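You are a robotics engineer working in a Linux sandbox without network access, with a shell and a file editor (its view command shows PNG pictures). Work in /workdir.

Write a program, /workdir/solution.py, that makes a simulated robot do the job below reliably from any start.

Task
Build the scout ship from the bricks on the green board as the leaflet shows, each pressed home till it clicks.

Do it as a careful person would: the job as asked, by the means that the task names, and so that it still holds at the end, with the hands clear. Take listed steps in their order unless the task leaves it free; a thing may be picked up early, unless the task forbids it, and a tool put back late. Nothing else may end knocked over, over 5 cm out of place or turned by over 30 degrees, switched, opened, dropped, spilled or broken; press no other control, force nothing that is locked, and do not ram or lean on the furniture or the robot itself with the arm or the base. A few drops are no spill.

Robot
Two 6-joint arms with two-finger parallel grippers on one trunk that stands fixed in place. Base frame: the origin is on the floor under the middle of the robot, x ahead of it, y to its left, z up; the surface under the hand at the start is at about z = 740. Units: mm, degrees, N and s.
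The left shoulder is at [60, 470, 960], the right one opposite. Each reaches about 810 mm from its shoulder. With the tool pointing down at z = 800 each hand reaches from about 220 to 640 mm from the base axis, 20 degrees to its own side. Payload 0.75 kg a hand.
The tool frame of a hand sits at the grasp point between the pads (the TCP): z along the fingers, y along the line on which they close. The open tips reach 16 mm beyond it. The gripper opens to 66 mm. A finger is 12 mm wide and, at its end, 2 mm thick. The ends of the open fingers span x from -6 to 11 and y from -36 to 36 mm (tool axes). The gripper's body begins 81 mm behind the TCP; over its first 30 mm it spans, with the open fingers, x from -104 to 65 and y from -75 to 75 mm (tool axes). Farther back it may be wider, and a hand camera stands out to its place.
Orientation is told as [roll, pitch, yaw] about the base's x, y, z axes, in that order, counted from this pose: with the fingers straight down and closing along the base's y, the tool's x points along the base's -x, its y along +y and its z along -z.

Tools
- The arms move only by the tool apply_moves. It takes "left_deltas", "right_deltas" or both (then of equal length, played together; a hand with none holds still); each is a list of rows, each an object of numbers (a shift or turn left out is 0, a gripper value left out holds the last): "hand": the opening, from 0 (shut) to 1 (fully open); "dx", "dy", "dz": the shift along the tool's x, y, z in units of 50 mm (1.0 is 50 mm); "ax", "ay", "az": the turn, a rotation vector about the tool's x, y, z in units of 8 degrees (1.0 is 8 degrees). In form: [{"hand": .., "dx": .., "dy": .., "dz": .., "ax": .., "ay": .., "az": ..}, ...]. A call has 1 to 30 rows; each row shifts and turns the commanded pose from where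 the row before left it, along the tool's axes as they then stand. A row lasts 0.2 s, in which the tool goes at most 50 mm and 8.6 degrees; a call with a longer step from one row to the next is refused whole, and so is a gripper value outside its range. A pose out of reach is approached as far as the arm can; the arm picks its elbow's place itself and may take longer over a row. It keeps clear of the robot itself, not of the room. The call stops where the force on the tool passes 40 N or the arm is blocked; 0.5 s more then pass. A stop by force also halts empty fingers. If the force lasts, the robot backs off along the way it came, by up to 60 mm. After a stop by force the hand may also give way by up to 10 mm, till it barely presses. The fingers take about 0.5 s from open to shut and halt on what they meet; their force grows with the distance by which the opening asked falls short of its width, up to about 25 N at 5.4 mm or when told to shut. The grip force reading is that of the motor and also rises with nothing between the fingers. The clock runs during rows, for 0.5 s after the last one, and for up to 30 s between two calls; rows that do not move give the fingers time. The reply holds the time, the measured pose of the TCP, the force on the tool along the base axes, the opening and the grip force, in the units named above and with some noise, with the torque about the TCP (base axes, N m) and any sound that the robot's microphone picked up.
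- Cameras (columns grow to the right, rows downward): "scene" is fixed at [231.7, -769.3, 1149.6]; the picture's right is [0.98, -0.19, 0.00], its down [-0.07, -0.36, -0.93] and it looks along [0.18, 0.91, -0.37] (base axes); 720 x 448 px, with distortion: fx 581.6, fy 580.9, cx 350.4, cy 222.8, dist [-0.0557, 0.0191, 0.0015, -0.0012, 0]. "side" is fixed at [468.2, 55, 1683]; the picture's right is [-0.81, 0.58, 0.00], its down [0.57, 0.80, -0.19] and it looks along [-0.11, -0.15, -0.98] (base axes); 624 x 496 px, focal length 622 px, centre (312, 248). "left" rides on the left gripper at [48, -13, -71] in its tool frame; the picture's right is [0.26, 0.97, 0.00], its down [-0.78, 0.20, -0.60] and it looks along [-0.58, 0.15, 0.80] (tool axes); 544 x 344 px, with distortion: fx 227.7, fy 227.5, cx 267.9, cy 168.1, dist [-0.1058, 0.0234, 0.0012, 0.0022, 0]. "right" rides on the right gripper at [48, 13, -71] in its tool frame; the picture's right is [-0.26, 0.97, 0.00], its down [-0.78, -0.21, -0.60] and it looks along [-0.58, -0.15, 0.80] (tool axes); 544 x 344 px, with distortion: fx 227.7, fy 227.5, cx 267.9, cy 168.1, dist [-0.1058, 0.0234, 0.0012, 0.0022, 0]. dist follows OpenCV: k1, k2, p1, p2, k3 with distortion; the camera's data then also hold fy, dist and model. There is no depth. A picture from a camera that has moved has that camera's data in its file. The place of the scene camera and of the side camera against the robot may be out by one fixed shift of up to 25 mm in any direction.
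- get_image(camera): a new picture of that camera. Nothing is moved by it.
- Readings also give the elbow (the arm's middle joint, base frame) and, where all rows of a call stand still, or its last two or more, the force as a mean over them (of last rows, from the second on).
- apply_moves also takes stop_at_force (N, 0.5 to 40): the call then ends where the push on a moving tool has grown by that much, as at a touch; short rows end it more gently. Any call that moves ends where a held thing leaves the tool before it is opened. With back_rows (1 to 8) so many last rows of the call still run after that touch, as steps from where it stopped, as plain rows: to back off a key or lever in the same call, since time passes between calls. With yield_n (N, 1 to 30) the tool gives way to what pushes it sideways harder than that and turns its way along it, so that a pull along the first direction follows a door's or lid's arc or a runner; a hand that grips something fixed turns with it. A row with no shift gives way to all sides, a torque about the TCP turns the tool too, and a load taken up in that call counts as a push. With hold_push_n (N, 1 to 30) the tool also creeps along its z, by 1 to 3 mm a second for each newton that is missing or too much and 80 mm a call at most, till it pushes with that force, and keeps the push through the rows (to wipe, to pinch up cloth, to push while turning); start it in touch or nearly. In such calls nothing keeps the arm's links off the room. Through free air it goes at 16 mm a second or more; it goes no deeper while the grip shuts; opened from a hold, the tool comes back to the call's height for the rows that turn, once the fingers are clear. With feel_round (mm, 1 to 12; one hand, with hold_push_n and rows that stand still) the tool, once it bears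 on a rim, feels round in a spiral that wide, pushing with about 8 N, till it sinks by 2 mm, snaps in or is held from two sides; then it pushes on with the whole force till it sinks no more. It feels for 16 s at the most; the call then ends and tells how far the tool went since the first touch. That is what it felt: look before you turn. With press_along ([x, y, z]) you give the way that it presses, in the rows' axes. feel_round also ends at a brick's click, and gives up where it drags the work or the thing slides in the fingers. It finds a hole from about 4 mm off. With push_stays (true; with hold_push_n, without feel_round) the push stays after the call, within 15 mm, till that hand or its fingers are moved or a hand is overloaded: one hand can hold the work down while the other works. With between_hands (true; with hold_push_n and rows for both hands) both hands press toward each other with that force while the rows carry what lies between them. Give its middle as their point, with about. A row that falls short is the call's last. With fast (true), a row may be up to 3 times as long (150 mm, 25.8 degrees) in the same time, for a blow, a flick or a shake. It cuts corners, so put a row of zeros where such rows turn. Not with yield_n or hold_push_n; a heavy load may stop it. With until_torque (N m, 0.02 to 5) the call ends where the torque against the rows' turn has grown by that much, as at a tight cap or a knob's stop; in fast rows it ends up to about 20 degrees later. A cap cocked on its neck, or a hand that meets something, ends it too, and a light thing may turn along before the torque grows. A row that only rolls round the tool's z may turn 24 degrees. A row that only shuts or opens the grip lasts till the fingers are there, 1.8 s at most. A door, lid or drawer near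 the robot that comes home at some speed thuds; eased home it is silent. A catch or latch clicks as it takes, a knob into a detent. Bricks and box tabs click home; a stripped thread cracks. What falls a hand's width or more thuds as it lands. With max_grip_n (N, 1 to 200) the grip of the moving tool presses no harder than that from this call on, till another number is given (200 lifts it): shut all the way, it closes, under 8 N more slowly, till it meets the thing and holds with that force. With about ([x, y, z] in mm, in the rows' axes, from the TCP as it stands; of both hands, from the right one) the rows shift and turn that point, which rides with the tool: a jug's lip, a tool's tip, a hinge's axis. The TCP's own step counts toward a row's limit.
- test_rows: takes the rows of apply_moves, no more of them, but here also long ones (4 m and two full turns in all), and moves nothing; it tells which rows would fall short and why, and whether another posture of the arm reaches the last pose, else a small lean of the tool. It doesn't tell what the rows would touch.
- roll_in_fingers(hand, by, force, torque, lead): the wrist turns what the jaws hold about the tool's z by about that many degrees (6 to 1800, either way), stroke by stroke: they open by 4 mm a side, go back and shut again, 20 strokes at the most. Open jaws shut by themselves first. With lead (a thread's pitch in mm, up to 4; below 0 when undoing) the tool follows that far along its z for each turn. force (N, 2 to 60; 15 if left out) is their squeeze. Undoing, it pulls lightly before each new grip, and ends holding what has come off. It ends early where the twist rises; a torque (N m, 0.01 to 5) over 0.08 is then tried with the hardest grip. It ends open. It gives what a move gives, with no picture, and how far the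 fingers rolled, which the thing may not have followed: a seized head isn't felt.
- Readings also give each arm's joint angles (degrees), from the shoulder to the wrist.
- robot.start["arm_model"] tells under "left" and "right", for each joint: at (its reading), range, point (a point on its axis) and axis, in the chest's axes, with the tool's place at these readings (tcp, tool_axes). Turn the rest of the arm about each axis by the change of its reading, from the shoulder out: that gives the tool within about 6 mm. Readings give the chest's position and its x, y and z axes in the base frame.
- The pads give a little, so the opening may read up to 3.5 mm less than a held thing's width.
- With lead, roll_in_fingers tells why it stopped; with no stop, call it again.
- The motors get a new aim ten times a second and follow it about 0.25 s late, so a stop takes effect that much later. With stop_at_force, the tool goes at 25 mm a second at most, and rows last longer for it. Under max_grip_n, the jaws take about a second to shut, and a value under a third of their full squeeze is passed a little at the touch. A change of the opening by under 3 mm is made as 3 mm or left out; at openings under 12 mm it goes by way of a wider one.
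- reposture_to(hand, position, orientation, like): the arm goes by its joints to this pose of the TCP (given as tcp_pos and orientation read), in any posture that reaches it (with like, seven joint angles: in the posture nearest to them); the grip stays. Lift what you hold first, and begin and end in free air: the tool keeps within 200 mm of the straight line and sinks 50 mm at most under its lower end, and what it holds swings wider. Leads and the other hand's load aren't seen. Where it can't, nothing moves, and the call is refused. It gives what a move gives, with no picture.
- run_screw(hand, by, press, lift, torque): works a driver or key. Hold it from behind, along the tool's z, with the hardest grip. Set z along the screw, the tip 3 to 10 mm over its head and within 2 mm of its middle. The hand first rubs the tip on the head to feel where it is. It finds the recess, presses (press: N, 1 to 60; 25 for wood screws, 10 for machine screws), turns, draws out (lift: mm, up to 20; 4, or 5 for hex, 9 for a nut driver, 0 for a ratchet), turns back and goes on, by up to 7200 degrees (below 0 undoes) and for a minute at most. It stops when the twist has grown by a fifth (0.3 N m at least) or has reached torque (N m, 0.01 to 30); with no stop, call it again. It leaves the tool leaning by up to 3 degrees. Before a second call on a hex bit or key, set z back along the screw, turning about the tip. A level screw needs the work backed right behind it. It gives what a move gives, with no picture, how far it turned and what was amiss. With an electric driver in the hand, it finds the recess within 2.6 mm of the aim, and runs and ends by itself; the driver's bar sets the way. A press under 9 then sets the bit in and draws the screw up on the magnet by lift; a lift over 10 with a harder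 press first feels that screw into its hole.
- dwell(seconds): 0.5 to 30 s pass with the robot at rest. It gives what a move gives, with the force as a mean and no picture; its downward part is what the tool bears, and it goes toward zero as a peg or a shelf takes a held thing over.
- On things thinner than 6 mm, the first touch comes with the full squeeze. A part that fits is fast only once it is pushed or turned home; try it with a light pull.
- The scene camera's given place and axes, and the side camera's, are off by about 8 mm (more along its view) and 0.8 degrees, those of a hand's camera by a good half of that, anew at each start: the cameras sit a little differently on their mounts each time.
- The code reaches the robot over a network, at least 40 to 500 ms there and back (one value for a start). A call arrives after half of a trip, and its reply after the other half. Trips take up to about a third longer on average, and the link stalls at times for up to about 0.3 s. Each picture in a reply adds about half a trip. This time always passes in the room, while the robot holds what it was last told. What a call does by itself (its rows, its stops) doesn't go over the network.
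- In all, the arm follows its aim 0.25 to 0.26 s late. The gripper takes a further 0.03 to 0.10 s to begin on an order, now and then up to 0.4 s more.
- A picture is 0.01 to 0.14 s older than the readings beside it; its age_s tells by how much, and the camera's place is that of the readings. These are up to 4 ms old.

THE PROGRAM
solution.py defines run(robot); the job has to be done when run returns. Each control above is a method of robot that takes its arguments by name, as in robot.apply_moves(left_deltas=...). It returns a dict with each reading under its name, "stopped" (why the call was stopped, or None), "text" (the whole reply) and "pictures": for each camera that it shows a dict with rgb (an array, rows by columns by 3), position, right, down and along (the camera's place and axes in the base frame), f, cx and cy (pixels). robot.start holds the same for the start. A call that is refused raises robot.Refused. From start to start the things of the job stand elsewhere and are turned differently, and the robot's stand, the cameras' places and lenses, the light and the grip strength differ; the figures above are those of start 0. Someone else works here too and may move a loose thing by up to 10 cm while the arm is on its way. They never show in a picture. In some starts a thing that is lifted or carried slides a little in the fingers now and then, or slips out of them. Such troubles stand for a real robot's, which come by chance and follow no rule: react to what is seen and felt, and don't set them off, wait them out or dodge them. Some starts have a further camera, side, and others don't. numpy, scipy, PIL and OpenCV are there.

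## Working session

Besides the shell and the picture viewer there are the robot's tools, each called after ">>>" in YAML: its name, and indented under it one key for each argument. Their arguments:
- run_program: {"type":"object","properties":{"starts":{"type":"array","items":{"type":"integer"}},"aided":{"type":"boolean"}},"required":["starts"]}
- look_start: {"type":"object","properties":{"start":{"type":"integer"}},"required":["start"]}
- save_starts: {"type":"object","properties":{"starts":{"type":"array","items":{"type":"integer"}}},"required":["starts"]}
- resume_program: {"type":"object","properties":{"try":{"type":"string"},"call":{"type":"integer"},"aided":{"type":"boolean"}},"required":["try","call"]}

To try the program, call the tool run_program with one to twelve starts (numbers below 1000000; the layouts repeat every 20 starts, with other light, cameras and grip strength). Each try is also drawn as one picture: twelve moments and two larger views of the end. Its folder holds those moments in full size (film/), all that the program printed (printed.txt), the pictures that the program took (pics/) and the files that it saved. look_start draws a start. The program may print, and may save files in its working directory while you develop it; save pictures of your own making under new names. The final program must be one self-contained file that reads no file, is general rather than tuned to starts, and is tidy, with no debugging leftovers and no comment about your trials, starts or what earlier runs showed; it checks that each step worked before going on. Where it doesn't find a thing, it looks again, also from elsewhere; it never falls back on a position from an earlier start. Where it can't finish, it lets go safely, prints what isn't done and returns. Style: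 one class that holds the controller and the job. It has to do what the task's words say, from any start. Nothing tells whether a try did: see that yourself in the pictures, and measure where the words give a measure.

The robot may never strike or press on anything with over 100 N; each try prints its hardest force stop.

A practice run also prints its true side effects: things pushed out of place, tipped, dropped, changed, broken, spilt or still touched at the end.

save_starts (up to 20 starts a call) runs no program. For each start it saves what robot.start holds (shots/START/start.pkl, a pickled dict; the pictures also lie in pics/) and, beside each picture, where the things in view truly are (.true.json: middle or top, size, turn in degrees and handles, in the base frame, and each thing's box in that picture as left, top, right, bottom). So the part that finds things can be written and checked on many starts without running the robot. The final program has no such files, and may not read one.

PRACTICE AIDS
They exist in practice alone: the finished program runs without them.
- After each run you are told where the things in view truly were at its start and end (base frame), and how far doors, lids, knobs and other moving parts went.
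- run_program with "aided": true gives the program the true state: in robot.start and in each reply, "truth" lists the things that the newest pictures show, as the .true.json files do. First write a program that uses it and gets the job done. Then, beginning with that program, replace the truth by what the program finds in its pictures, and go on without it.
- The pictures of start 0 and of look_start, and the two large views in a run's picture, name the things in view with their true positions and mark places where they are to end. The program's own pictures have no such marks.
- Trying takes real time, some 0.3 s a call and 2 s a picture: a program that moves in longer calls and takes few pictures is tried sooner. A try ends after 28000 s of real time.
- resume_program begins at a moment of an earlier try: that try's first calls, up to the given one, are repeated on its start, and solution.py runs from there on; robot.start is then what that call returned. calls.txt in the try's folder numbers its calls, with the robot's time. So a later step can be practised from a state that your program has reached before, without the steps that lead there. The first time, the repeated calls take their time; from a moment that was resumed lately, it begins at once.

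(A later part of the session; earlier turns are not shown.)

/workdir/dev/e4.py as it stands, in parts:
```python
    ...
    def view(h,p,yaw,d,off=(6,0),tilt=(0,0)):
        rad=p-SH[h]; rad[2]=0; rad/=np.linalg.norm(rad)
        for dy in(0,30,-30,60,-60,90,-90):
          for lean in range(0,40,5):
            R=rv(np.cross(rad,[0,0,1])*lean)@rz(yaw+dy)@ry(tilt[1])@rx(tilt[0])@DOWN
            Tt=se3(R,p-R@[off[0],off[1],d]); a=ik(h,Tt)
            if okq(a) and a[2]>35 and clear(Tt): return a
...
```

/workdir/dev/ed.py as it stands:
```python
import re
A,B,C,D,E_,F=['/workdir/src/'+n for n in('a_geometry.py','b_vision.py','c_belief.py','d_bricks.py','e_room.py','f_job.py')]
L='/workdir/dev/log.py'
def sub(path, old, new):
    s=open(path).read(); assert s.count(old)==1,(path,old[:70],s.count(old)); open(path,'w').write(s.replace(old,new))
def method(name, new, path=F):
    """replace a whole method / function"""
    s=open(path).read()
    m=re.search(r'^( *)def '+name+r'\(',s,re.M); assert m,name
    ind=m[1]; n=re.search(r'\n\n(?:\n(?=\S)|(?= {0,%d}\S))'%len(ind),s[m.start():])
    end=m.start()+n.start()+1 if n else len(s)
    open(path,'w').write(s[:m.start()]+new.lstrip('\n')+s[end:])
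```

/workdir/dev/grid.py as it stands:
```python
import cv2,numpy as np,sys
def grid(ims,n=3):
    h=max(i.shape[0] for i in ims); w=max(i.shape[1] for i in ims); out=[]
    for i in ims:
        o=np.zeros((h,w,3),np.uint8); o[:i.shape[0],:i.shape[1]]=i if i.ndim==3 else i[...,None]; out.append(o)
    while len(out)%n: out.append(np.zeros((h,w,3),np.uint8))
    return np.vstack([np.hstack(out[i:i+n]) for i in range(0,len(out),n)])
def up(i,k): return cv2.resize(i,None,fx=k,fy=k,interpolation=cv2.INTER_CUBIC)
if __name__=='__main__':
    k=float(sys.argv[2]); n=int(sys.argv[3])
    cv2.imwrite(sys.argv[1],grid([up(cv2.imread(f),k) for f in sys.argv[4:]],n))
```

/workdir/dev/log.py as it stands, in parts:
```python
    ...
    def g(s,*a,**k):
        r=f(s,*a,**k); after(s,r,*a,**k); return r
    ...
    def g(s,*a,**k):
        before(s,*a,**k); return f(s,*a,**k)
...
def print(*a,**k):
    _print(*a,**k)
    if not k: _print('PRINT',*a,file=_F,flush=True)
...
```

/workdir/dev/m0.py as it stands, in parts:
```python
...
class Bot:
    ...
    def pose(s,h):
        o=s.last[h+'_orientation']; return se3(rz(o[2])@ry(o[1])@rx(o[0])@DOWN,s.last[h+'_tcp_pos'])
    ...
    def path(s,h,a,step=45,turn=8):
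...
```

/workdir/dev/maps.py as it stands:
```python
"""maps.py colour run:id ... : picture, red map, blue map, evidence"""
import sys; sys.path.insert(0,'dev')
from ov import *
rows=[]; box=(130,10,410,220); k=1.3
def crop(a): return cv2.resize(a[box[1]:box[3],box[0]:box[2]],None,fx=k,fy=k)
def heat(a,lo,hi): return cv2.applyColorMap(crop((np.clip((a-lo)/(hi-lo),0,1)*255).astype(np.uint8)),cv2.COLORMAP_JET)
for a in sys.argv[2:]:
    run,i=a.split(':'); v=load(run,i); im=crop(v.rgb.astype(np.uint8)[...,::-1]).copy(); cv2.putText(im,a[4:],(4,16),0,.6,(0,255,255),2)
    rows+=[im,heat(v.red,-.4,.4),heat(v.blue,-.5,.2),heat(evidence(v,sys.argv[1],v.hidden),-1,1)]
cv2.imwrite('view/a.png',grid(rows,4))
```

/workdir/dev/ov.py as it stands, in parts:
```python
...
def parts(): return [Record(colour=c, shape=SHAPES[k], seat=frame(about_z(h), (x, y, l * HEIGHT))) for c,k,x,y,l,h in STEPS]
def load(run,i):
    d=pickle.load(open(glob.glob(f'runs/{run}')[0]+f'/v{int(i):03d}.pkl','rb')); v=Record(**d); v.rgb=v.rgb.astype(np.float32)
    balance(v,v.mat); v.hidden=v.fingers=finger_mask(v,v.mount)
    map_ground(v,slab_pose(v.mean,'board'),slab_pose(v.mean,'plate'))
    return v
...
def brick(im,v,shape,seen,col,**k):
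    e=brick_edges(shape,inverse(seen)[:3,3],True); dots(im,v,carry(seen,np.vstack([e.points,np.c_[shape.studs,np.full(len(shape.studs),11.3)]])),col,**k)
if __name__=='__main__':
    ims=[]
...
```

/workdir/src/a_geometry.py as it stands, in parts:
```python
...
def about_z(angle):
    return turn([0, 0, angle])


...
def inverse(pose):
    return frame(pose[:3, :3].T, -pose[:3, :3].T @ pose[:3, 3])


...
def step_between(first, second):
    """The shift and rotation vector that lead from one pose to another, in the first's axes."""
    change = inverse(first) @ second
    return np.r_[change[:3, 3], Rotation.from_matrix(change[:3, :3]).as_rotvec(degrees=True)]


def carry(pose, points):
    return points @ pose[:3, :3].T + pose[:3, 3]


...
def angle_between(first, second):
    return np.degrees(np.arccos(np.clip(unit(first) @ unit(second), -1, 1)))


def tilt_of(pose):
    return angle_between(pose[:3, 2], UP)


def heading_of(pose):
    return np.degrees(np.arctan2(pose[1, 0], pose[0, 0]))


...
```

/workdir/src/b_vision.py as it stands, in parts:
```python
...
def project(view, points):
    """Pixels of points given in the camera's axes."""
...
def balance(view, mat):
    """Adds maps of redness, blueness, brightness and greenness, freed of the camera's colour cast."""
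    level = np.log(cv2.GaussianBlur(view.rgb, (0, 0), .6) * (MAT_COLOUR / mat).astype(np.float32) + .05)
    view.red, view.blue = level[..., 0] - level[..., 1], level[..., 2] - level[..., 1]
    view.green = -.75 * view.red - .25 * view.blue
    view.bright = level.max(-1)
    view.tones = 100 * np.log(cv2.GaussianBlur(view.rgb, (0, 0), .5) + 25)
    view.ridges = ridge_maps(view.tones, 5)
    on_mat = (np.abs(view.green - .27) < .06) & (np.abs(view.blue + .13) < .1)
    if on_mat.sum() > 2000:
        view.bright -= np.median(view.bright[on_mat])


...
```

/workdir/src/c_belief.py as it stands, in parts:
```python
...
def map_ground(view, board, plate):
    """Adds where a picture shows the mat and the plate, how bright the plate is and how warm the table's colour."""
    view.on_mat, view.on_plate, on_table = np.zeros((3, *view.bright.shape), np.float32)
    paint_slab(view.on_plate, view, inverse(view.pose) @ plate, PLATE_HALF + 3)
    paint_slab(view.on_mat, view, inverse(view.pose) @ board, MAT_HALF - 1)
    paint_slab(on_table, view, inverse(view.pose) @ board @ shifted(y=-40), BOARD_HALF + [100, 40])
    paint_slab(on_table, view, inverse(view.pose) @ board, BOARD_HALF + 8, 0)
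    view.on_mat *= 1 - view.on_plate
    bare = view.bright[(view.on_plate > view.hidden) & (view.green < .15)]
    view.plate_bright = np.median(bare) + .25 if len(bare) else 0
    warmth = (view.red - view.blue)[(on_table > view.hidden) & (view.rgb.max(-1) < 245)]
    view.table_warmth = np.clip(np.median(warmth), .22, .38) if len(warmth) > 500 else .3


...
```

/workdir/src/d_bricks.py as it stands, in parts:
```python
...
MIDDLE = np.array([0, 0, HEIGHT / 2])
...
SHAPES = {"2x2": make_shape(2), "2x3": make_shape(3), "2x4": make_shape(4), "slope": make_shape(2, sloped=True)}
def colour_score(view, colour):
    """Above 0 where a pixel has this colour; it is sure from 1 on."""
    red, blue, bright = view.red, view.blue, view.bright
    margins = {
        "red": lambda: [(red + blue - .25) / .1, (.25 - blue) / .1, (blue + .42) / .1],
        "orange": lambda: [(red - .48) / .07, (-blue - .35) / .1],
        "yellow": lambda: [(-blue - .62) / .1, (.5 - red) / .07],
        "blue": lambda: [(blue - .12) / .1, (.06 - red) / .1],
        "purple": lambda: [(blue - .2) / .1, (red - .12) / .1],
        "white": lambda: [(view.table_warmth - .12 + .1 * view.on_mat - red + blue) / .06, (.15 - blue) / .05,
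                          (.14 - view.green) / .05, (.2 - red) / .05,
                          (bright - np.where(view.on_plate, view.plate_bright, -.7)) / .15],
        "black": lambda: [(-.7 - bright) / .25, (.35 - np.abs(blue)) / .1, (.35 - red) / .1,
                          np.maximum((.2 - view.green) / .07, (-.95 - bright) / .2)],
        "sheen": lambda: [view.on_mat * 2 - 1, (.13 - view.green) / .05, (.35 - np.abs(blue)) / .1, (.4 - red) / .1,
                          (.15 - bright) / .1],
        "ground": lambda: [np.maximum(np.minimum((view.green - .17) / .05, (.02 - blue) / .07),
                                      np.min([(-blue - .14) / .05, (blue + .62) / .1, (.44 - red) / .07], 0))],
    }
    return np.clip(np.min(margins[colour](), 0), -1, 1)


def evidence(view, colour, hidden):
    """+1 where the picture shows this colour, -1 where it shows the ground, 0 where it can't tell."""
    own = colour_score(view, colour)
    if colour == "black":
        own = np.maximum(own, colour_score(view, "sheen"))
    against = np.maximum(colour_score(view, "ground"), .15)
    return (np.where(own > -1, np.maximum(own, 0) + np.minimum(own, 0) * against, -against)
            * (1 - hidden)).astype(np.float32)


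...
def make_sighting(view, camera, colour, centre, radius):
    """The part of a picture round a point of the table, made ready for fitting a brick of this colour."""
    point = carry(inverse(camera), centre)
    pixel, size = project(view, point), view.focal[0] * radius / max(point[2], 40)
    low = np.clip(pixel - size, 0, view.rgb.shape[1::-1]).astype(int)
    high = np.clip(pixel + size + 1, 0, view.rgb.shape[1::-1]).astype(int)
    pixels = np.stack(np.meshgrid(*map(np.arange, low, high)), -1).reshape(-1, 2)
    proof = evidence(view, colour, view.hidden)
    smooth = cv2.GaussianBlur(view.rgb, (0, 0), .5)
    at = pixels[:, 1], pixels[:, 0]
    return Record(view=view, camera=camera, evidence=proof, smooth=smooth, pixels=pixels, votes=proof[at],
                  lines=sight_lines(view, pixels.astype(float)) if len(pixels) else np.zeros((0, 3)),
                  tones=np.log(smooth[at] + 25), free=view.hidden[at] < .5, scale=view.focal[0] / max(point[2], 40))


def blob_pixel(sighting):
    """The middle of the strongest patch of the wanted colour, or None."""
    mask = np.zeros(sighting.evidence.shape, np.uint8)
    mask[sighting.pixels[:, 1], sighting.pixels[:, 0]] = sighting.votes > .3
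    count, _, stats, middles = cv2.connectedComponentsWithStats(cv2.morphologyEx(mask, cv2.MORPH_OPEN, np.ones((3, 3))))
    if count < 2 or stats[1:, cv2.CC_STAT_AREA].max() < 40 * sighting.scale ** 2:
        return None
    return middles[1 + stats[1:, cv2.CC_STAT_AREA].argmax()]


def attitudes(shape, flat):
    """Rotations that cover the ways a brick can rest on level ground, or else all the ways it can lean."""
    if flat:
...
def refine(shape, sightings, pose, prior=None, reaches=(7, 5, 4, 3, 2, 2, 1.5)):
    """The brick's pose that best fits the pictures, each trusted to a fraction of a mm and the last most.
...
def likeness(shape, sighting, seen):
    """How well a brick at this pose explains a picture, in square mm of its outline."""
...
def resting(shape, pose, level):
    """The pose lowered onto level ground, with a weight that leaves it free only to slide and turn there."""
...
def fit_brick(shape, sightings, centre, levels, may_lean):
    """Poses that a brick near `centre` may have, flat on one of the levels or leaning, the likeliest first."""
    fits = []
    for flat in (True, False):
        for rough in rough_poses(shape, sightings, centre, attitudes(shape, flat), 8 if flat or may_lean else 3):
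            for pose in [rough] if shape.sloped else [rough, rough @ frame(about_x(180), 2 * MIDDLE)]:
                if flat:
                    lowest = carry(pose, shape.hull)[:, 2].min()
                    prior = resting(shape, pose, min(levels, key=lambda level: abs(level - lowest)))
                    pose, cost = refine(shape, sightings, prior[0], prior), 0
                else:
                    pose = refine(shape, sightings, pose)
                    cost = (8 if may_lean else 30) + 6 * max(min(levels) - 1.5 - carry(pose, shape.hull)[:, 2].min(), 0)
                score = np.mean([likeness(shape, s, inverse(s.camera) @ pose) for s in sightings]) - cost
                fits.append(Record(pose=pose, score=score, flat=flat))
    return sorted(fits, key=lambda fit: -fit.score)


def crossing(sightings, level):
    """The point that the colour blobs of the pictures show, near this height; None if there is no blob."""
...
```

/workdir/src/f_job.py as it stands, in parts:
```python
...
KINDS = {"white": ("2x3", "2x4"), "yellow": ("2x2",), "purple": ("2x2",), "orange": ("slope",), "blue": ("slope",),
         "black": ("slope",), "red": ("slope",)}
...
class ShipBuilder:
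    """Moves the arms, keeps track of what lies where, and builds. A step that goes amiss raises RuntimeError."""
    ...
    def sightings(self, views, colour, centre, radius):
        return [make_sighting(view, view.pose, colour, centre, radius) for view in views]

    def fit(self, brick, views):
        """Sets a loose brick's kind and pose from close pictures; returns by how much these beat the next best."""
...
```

View /workdir/view/a.png

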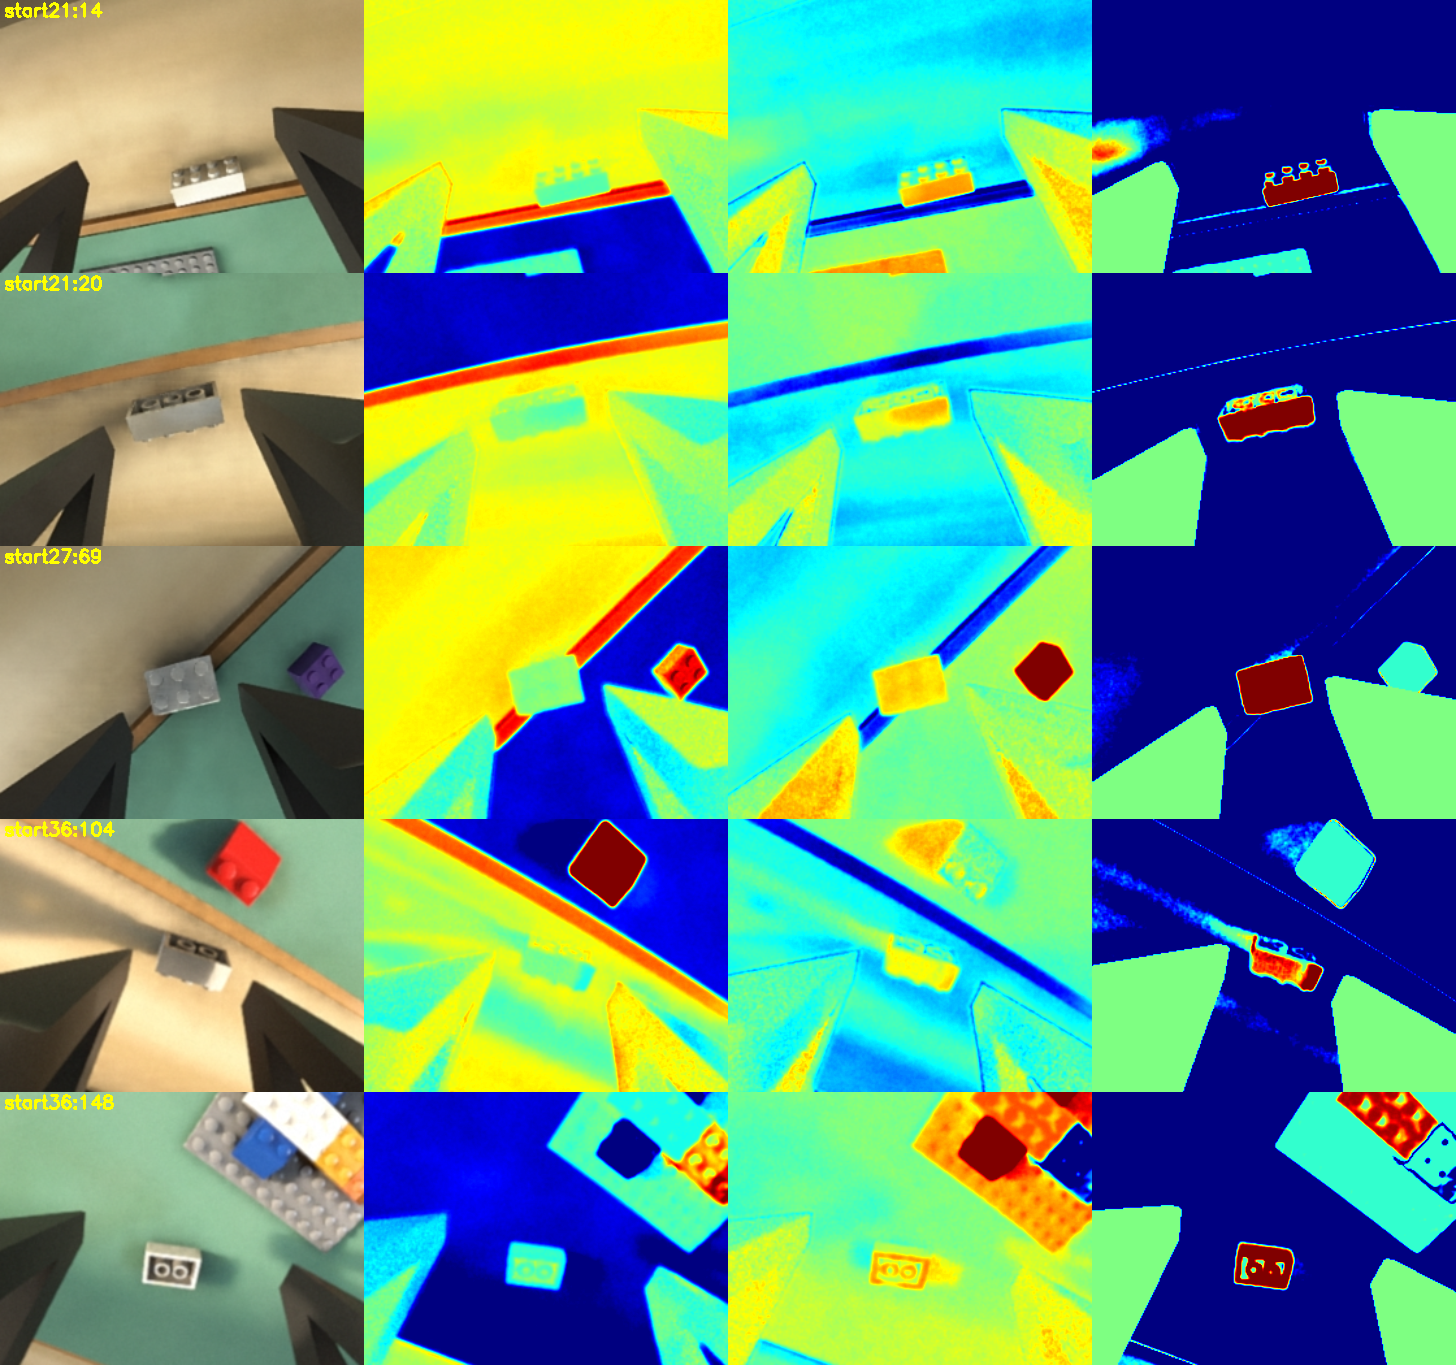

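```bash
cd /workdir; cat > dev/bf.py <<'E'
"""bf.py colour runs... : redo the logged fits, and the check in the following take view"""
import sys,re,time; sys.path.insert(0,'dev')
from ov import *
def builder(v):
    s=ShipBuilder.__new__(ShipBuilder); s.belief=Record(mean=v.mean,known={'board','plate'}); s.built=parts()[:v.built]
    s.loose=[Record(colour=c,centre=ce,pose=p,shape=SHAPES[KINDS[c][0]]) for c,ce,p in v.loose]; return s
def events(d,colour):
    vs=[]; out=[]; last=''
    for l in open(d+'/o.txt'):
        if l.startswith('  view'):
            if last not in('view','fit'): vs=[]
            vs.append(int(l.split()[1]))
            if last=='take' and out and out[-1][3] is None and out[-1][4]: out[-1][3]=vs[-1]
            last='view'
        elif l.startswith('  fit'):
            m=re.match(r'  fit (\w+) \[([^\]]*)\] (.*)',l)
            if m[1]==colour and last=='view': out.append([vs[-2:],np.array(m[2].split(),float),m[3],None,False])
            last='fit'
        elif l.startswith('TAKE'):
            last='take'
            if out and l.split()[2]==colour and out[-1][3] is None: out[-1][4]=True
        elif 'SNAP' not in l: last='other'
    return out
def crop(v,c,shape=None,pose=None,txt=''):
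    q=carry(inverse(v.pose),c); p=project(v,q).astype(int); r=int(26*228/q[2]); box=np.r_[np.maximum(p-r,0),np.maximum(p-r,0)+2*r]
    pad=cv2.copyMakeBorder(v.rgb.astype(np.uint8)[...,::-1],0,400,0,400,0); k=170/(2*r)
    im=cv2.resize(pad[box[1]:box[3],box[0]:box[2]],(170,170),interpolation=cv2.INTER_CUBIC)
    if pose is not None: brick(im,v,shape,inverse(v.pose)@pose,(255,0,255),k=k,box=box,r=0)
    cv2.putText(im,txt,(2,12),0,.42,(0,255,255),1); return im
if __name__=='__main__':
  colour=sys.argv[1]; ims=[]
  for pat in sys.argv[2:]:
    for d in sorted(glob.glob('runs/'+pat)):
        seen=[]
        for ids,c,old,tk,_ in events(d,colour):
            if sum(np.linalg.norm(c-o)<8 for o in seen)>=2 or len(ids)<2: continue
            seen.append(c); V=[load(d[5:],i) for i in ids]; s=builder(V[-1])
            b=min(s.loose,key=lambda b:np.linalg.norm(b.centre-c)); b.colour=colour; b.centre=c; b.pose=None
            lead=s.fit(b,V); t=''
            if lead is None: print(d[10:],ids,old,'-> None'); ims+=[crop(v,c,txt=f'{d[14:]} {i} None') for v,i in zip(V,ids)]; continue
            if tk:
                v=load(d[5:],tk); sg=s.sightings([v],colour,b.centre,b.shape.radius+10)[0]
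                prior=resting(b.shape,b.pose,carry(b.pose,b.shape.hull)[:,2].min()) if b.flat else (b.pose,np.eye(6))
                p=refine(b.shape,[sg],b.pose,prior); t=f'take {likeness(b.shape,sg,inverse(v.pose)@p):.0f} moved {np.linalg.norm(step_between(b.pose,p)[:3]):.1f}'
            print(d[10:],ids,old,'->',round(b.shape.half[0]/4),(round(lead),round(b.score),b.flat,round(tilt_of(b.pose)),round(heading_of(b.pose))),t)
            if lead<40 or tilt_of(b.pose)>5 or not b.flat or 'None' in old: ims+=[crop(v,c,b.shape,b.pose,f'{d[14:]} {i} t{tilt_of(b.pose):.0f}') for v,i in zip(V,ids)]
  if ims: cv2.imwrite('view/a.png',grid(ims[:64],8))
E
time python3 dev/bf.py white '026_*' '025_*'
```

```text
tart21 [14, 15] None -> 4 (27, 221, False, 90, -88) 
tart21 [16, 17] (133, 268, False, 0, 145) -> 3 (145, 366, False, 0, 145) 
tart21 [18, 19] (100, 239, False, 90, -88) -> 4 (24, 280, True, 90, -88) take 290 moved 0.7
tart22 [14, 15] (125, 269, True, 0, -88) -> 3 (180, 384, True, 0, 92) 
tart22 [16, 17] (110, 454, True, 0, -115) -> 4 (129, 509, True, 0, -115) take 546 moved 0.6
tart22 [21, 22] (65, 320, True, 0, -80) -> 4 (93, 375, True, 0, 100) take 505 moved 0.2
tart23 [14, 15] (57, 291, False, 30, 3) -> 3 (57, 350, False, 31, 3) 
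tart23 [16, 17] (131, 493, True, 0, -90) -> 4 (154, 593, True, 0, -90) take 590 moved 0.1
tart23 [80, 81] (127, 328, False, 30, 4) -> 3 (129, 405, False, 30, 4) take 296 moved 0.8
tart23 [85, 86] (154, 335, True, 0, -40) -> 3 (154, 451, True, 0, 140) take 457 moved 0.5
tart24 [14, 15] (23, 114, False, 54, -109) -> 4 (72, 297, True, 90, -97) 
tart24 [16, 17] (95, 329, False, 27, 109) -> 3 (95, 335, False, 27, -71) 
tart24 [20, 21] (12, 118, False, 55, 72) -> 4 (87, 322, True, 90, -98) 
tart24 [26, 27] (107, 464, True, 0, -170) -> 4 (146, 552, True, 0, 10) take 441 moved 0.2
tart24 [35, 36] (117, 477, True, 0, -80) -> 4 (136, 567, True, 0, 100) take 566 moved 0.8
tart24 [84, 85] (173, 343, True, 0, 90) -> 3 (183, 419, True, 0, -90) take 461 moved 0.1
tart26 [14, 15] (127, 514, True, 0, 117) -> 4 (146, 570, True, 0, -63) take 612 moved 0.8
tart26 [61, 62] (57, 377, False, 24, 31) -> 3 (68, 462, False, 24, 31) take 449 moved 0.4
tart26 [66, 67] (150, 324, True, 0, 159) -> 3 (184, 431, True, 0, 160) take 462 moved 0.8
tart27 [16, 17] (45, 361, False, 31, 65) -> 3 (45, 430, False, 32, 66) 
tart27 [18, 19] (125, 483, True, 0, -5) -> 4 (163, 606, True, 0, -5) take 495 moved 0.6
tart27 [67, 68] (42, 378, False, 35, 64) -> 3 (22, 401, False, 37, -115) take 423 moved 0.4
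tart28 [16, 17] (70, 224, True, 0, 96) -> 3 (145, 371, False, 3, 96) 
tart28 [24, 25] (76, 375, True, 0, 85) -> 4 (116, 476, True, 0, 85) take 616 moved 0.4
tart28 [92, 93] None -> 3 (179, 414, True, 0, -84) 
tart28 [134, 135] (160, 312, True, 0, 80) -> 3 (187, 399, True, 0, -100) take 476 moved 0.1
tart29 [14, 15] (149, 396, True, 0, -88) -> 3 (162, 473, True, 0, 92) 
tart29 [16, 17] (117, 424, True, 0, -90) -> 4 (127, 570, True, 0, 90) 
tart29 [18, 19] (61, 275, True, 0, 89) -> 4 (101, 472, True, 0, -90) take 568 moved 0.4
tart29 [43, 44] (108, 504, False, 3, 40) -> 4 (55, 494, False, 16, -140) take 602 moved 0.5
tart29 [48, 49] (148, 521, False, 2, 30) -> 4 (71, 451, True, 0, 30) take 425 moved 0.5
tart30 [16, 17] (118, 369, True, 0, -88) -> 3 (220, 462, True, 0, 92) 
tart30 [18, 19] (128, 493, True, 0, 33) -> 4 (148, 606, True, 0, 33) take 565 moved 0.3
tart34 [14, 15] (19, 324, False, 30, 177) -> 3 (64, 391, False, 22, -3) 
tart34 [16, 17] (79, 313, True, 0, 45) -> 4 (146, 492, True, 0, -135) take 552 moved 0.3
tart34 [72, 73] (116, 181, False, 19, -2) -> 3 (146, 393, False, 18, -2) take 426 moved 0.8
tart34 [77, 78] (195, 440, True, 0, -30) -> 3 (199, 460, True, 0, 150) take 448 moved 0.1
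tart36 [14, 15] (91, 358, True, 0, -44) -> 4 (114, 476, True, 0, 136) take 481 moved 0.6
tart36 [102, 103] (40, 119, False, 96, 105) -> 3 (39, 198, False, 91, 102) take 54 moved 0.4
tart36 [107, 108] None -> None
tart37 [14, 15] (100, 351, True, 0, 75) -> 3 (160, 401, True, 0, 75) 
tart37 [16, 17] (13, 439, False, 22, 57) -> 4 (18, 542, False, 22, 57) 
tart37 [17, 18] (84, 392, False, 21, 57) -> 4 (43, 448, False, 24, -123) take 527 moved 0.6
tart37 [22, 23] (117, 486, False, 2, 20) -> 4 (125, 528, False, 0, 20) take 498 moved 0.7
tart37 [27, 28] (107, 499, True, 0, 19) -> 4 (128, 539, True, 0, -161) take 461 moved 0.3
tart37 [74, 75] (90, 355, True, 0, 75) -> 3 (165, 398, True, 0, -105) take 465 moved 0.5
tart0 [13, 14] (59, 311, False, 10, 27) -> 4 (132, 485, True, 0, -152) take 552 moved 0.5
tart0 [18, 19] (115, 440, True, 0, -150) -> 4 (140, 552, True, 0, 30) take 498 moved 0.4
tart0 [68, 69] (84, 362, False, 4, 20) -> 3 (137, 429, False, 5, 20) take 413 moved 0.3
tart0 [73, 74] (116, 294, True, 0, -171) -> 3 (196, 382, True, 0, -171) take 348 moved 0.2
tart18 [13, 14] (94, 401, True, 0, 89) -> 4 (123, 546, True, 0, 89) take 583 moved 0.2
tart18 [56, 57] (105, 366, True, 0, -25) -> 3 (224, 466, True, 0, -25) take 446 moved 0.6
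tart5 [13, 14] (78, 388, False, 14, -53) -> 3 (79, 399, False, 15, 127) 
tart5 [15, 16] (143, 466, True, 0, -121) -> 4 (131, 593, True, 0, 59) take 558 moved 0.3
tart5 [59, 60] (219, 399, True, 0, 150) -> 3 (230, 482, True, 0, 151) take 453 moved 0.1
tart7 [15, 16] (118, 468, True, 0, -11) -> 4 (183, 651, True, 0, -11) take 554 moved 0.2
real	2m54.293s
user	2m47.220s
sys	0m0.849s
```

View /workdir/view/a.png

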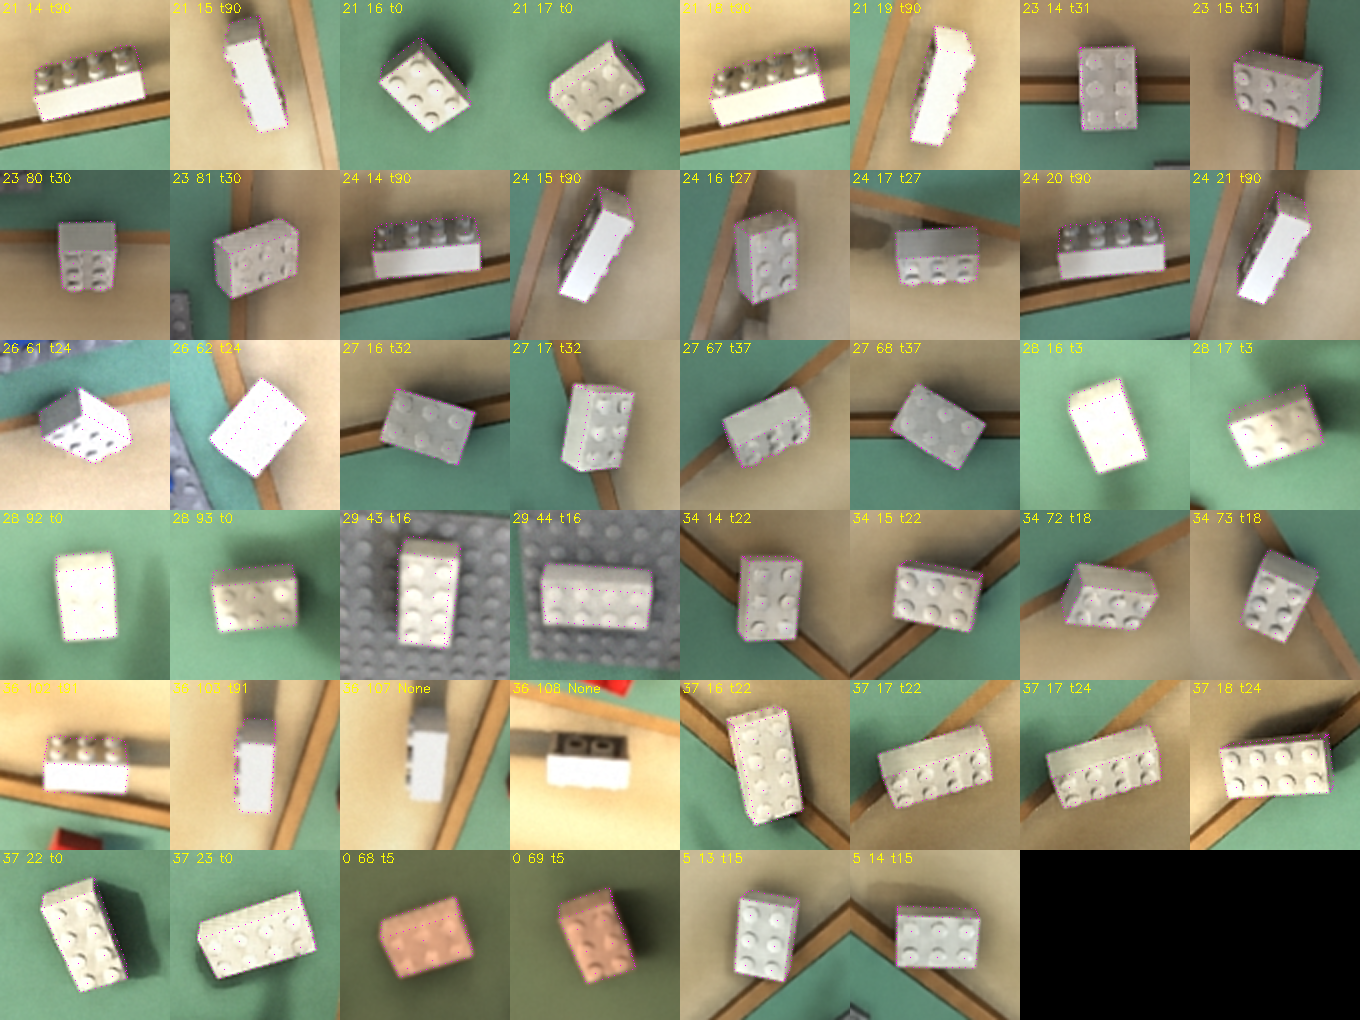

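```bash
cd /workdir; python3 dev/maps.py white 026_start36:102 026_start36:103 026_start36:107 026_start36:108
```

```text
(no output)
```

View /workdir/view/a.png

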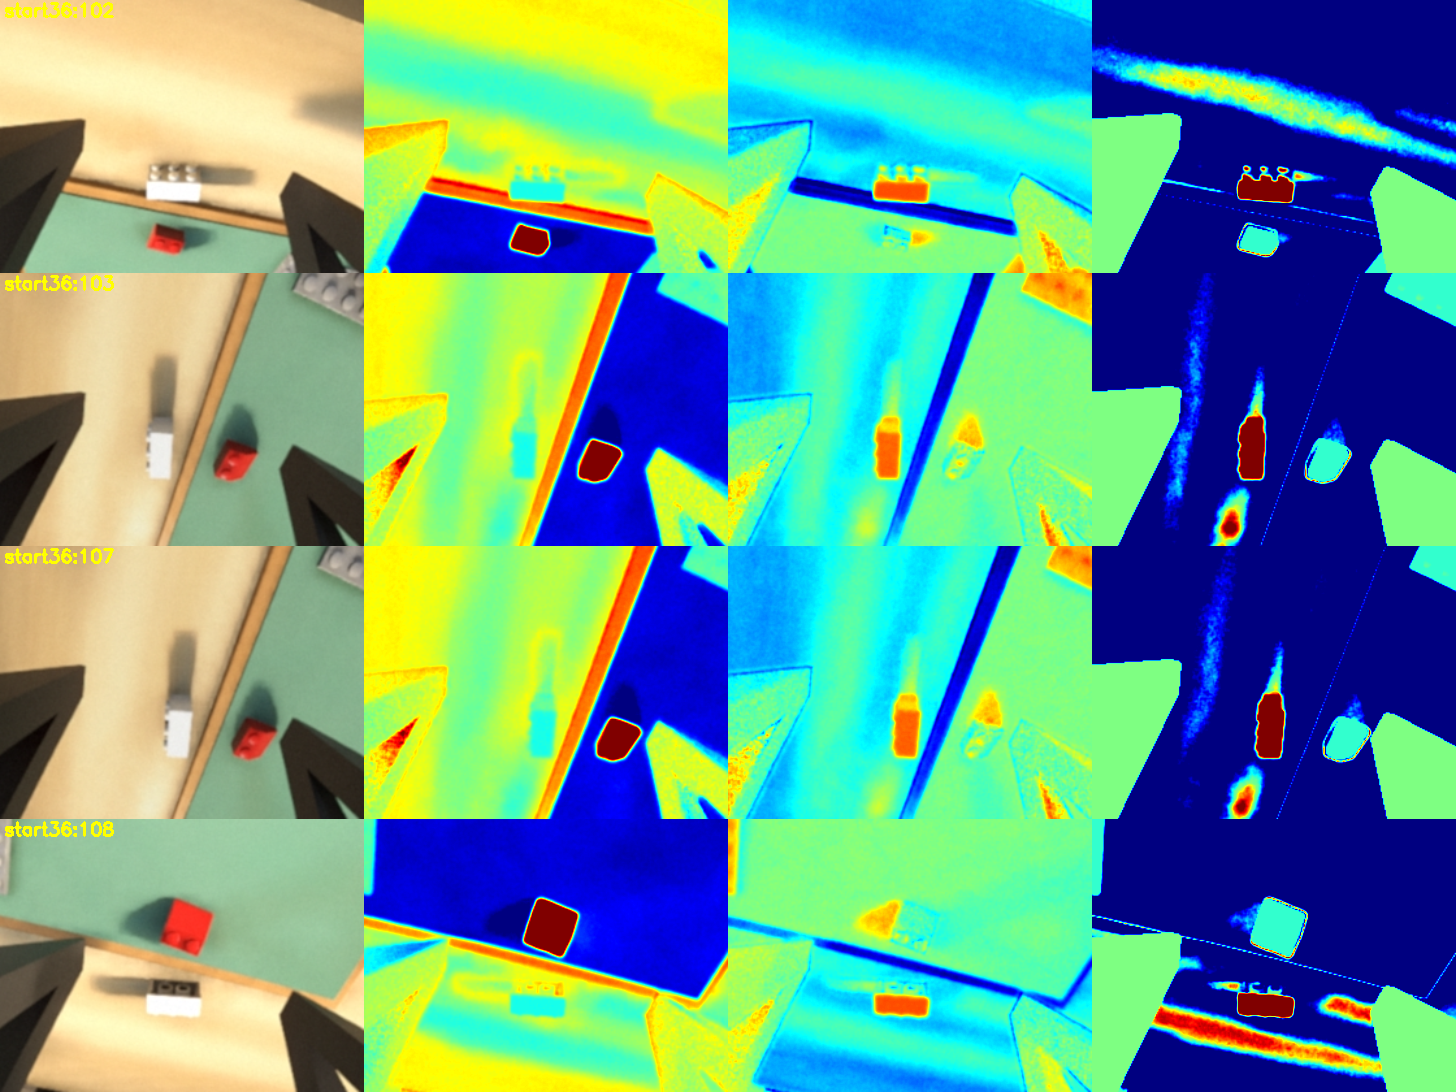

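```bash
cd /workdir; cat > /tmp/e.py <<'E'
import sys; sys.path.insert(0,'dev')
from ed import *
sub(D,'''(.14 - view.green) / .05, (.2 - red) / .05,
''','''(.14 - view.green) / .05, (.2 - red) / .05, np.where(view.glaring, (blue + .1) / .05, 1),
''')
sub(B,'''    view.bright = level.max(-1)
''','''    view.bright = level.max(-1)
    view.glaring = (view.rgb[..., 0] > 245) & (view.rgb[..., 2] < 225)
''')
sub(C,'''(view.rgb.max(-1) < 245)]''','''~view.glaring]''')
sub(D,'''    against = np.maximum(colour_score(view, "ground"), .15)
''','''    against = np.maximum(colour_score(view, "ground") * (.45 + .55 * view.on_mat if colour == "white" else 1), .15)
''')
method('blob_pixel','''
def blob_pixel(sighting):
    """The middle of the largest and most central patch of the wanted colour, or None."""
    mask = np.zeros(sighting.evidence.shape, np.uint8)
    mask[sighting.pixels[:, 1], sighting.pixels[:, 0]] = sighting.votes > .3
    _, _, stats, middles = cv2.connectedComponentsWithStats(cv2.morphologyEx(mask, cv2.MORPH_OPEN, np.ones((3, 3))))
    areas = stats[1:, cv2.CC_STAT_AREA] / sighting.scale ** 2
    if not (areas > 40).any():
        return None
    away = np.linalg.norm(middles[1:] - sighting.middle, axis=1) / sighting.scale
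    return middles[1 + np.argmax(areas * (areas > 40) / (100 + away ** 2))]
''',D)
sub(D,'''free=view.hidden[at] < .5, scale=view.focal[0] / max(point[2], 40))''','''free=view.hidden[at] < .5, middle=pixel,
                  scale=view.focal[0] / max(point[2], 40))''')
sub(D,'''                    pose = refine(shape, sightings, pose)
''','''                    pose = refine(shape, sightings, pose)
                    if min(angle_between(np.abs(pose[2, :3]), np.abs(rest)) for rest in shape.rests) < 6:
                        continue
''')
E
python3 /tmp/e.py; time python3 dev/bf.py white 026_start21 026_start24 026_start36 026_start37 026_start34 026_start27
```

```text
tart21 [14, 15] None -> 4 (25, 238, False, 85, -89) 
tart21 [16, 17] (133, 268, False, 0, 145) -> 3 (138, 359, True, 0, 145) 
tart21 [18, 19] (100, 239, False, 90, -88) -> 4 (33, 309, True, 90, -88) take 294 moved 0.7
tart24 [14, 15] (23, 114, False, 54, -109) -> 4 (71, 307, True, 90, -97) 
tart24 [16, 17] (95, 329, False, 27, 109) -> 3 (84, 341, False, 27, -71) 
tart24 [20, 21] (12, 118, False, 55, 72) -> 4 (86, 332, True, 90, -98) 
tart24 [26, 27] (107, 464, True, 0, -170) -> 4 (146, 552, True, 0, -170) take 441 moved 0.2
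tart24 [35, 36] (117, 477, True, 0, -80) -> 4 (136, 567, True, 0, 100) take 566 moved 0.8
tart24 [84, 85] (173, 343, True, 0, 90) -> 3 (183, 419, True, 0, 90) take 461 moved 0.1
tart36 [14, 15] (91, 358, True, 0, -44) -> 4 (109, 466, True, 0, 136) take 481 moved 0.6
tart36 [102, 103] (40, 119, False, 96, 105) -> 3 (35, 182, False, 89, 101) take 17 moved 0.6
tart36 [107, 108] None -> 3 (3, 183, False, 69, -78) 
tart37 [14, 15] (100, 351, True, 0, 75) -> 3 (177, 393, True, 0, -105) 
tart37 [16, 17] (13, 439, False, 22, 57) -> 4 (17, 541, False, 22, 57) 
tart37 [17, 18] (84, 392, False, 21, 57) -> 4 (37, 449, False, 27, 58) take 501 moved 0.6
tart37 [22, 23] (117, 486, False, 2, 20) -> 4 (121, 523, True, 0, 20) take 494 moved 0.6
tart37 [27, 28] (107, 499, True, 0, 19) -> 4 (128, 539, True, 0, 19) take 461 moved 0.3
tart37 [74, 75] (90, 355, True, 0, 75) -> 3 (163, 394, True, 0, 75) take 439 moved 0.5
tart34 [14, 15] (19, 324, False, 30, 177) -> 3 (60, 393, False, 22, -3) 
tart34 [16, 17] (79, 313, True, 0, 45) -> 4 (146, 492, True, 0, -135) take 552 moved 0.3
tart34 [72, 73] (116, 181, False, 19, -2) -> 3 (143, 394, False, 18, -2) take 427 moved 0.8
tart34 [77, 78] (195, 440, True, 0, -30) -> 3 (199, 460, True, 0, 150) take 448 moved 0.1
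tart27 [16, 17] (45, 361, False, 31, 65) -> 3 (45, 430, False, 32, -114) 
tart27 [18, 19] (125, 483, True, 0, -5) -> 4 (164, 607, True, 0, -5) take 495 moved 0.6
tart27 [67, 68] (42, 378, False, 35, 64) -> 3 (37, 418, False, 36, 64) take 429 moved 0.3
real	1m14.788s
user	1m13.837s
sys	0m0.395s
```

```bash
cd /workdir; cat > /tmp/e.py <<'E'
import sys; sys.path.insert(0,'dev')
from ed import *
sub(D,'''min(angle_between(np.abs(pose[2, :3]), np.abs(rest)) for rest in shape.rests) < 6:''','''min(angle_between(pose[2, :3], about_z(angle) @ up) for up in shape.rests for angle in shape.alike) < 6:''')
E
python3 /tmp/e.py; cat > dev/bf2.py <<'E'
import sys; sys.path.insert(0,'dev')
import bf; from bf import *
import ov
ims=[]
for run,ids in(('026_start36',(102,103)),('026_start36',(107,108)),('026_start21',(14,15))):
    V=[load(run,i) for i in ids]; s=builder(V[-1]); b=min((b for b in s.loose if b.colour=='white'),key=lambda b:np.linalg.norm(b.centre-V[-1].pose[:3,3]))
    c=crossing(s.sightings(V,'white',b.centre,26),b.centre[2]); S=s.sightings(V,'white',c,28); sh=SHAPES['2x3' if '36' in run else '2x4']
    fits=fit_brick(sh,S,c,[740.],True); print(run,ids,c)
    show=fits[:2]+[f for f in fits if f.flat][:2]
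    for f in show:
        print('  ',f.flat,round(f.score),f.pose[2,:3],carry(f.pose,MIDDLE),[round(likeness(sh,g,inverse(g.camera)@f.pose)) for g in S])
        ims+=[crop(v,c,sh,f.pose,f'{f.flat} {f.score:.0f}') for v in V]
cv2.imwrite('view/a.png',up(grid(ims,8),1.15))
E
python3 dev/bf2.py
```

```text
026_start36 (102, 103) [263.7  -31.14 752.31]
   True 222 [-0. -1.  0.] [263.84 -32.4  748.03] [158, 286]
   True 221 [0. 1. 0.] [263.84 -32.4  748.03] [157, 286]
   True 222 [-0. -1.  0.] [263.84 -32.4  748.03] [158, 286]
   True 221 [0. 1. 0.] [263.84 -32.4  748.03] [157, 286]
026_start36 (107, 108) [262.37 -31.16 752.07]
   True 268 [-0.  1.  0.] [263.32 -31.73 748.21] [269, 267]
   True 268 [ 0. -1.  0.] [263.32 -31.73 748.21] [269, 267]
   True 268 [-0.  1.  0.] [263.32 -31.73 748.21] [269, 267]
   True 268 [ 0. -1.  0.] [263.32 -31.73 748.21] [269, 267]
026_start21 (14, 15) [259.3  -66.1  752.27]
   True 259 [ 0. -1.  0.] [259.17 -67.06 747.82] [199, 319]
   True 259 [-0.  1.  0.] [259.17 -67.06 747.82] [199, 319]
   True 259 [ 0. -1.  0.] [259.17 -67.06 747.82] [199, 319]
   True 259 [-0.  1.  0.] [259.17 -67.06 747.82] [199, 319]
```

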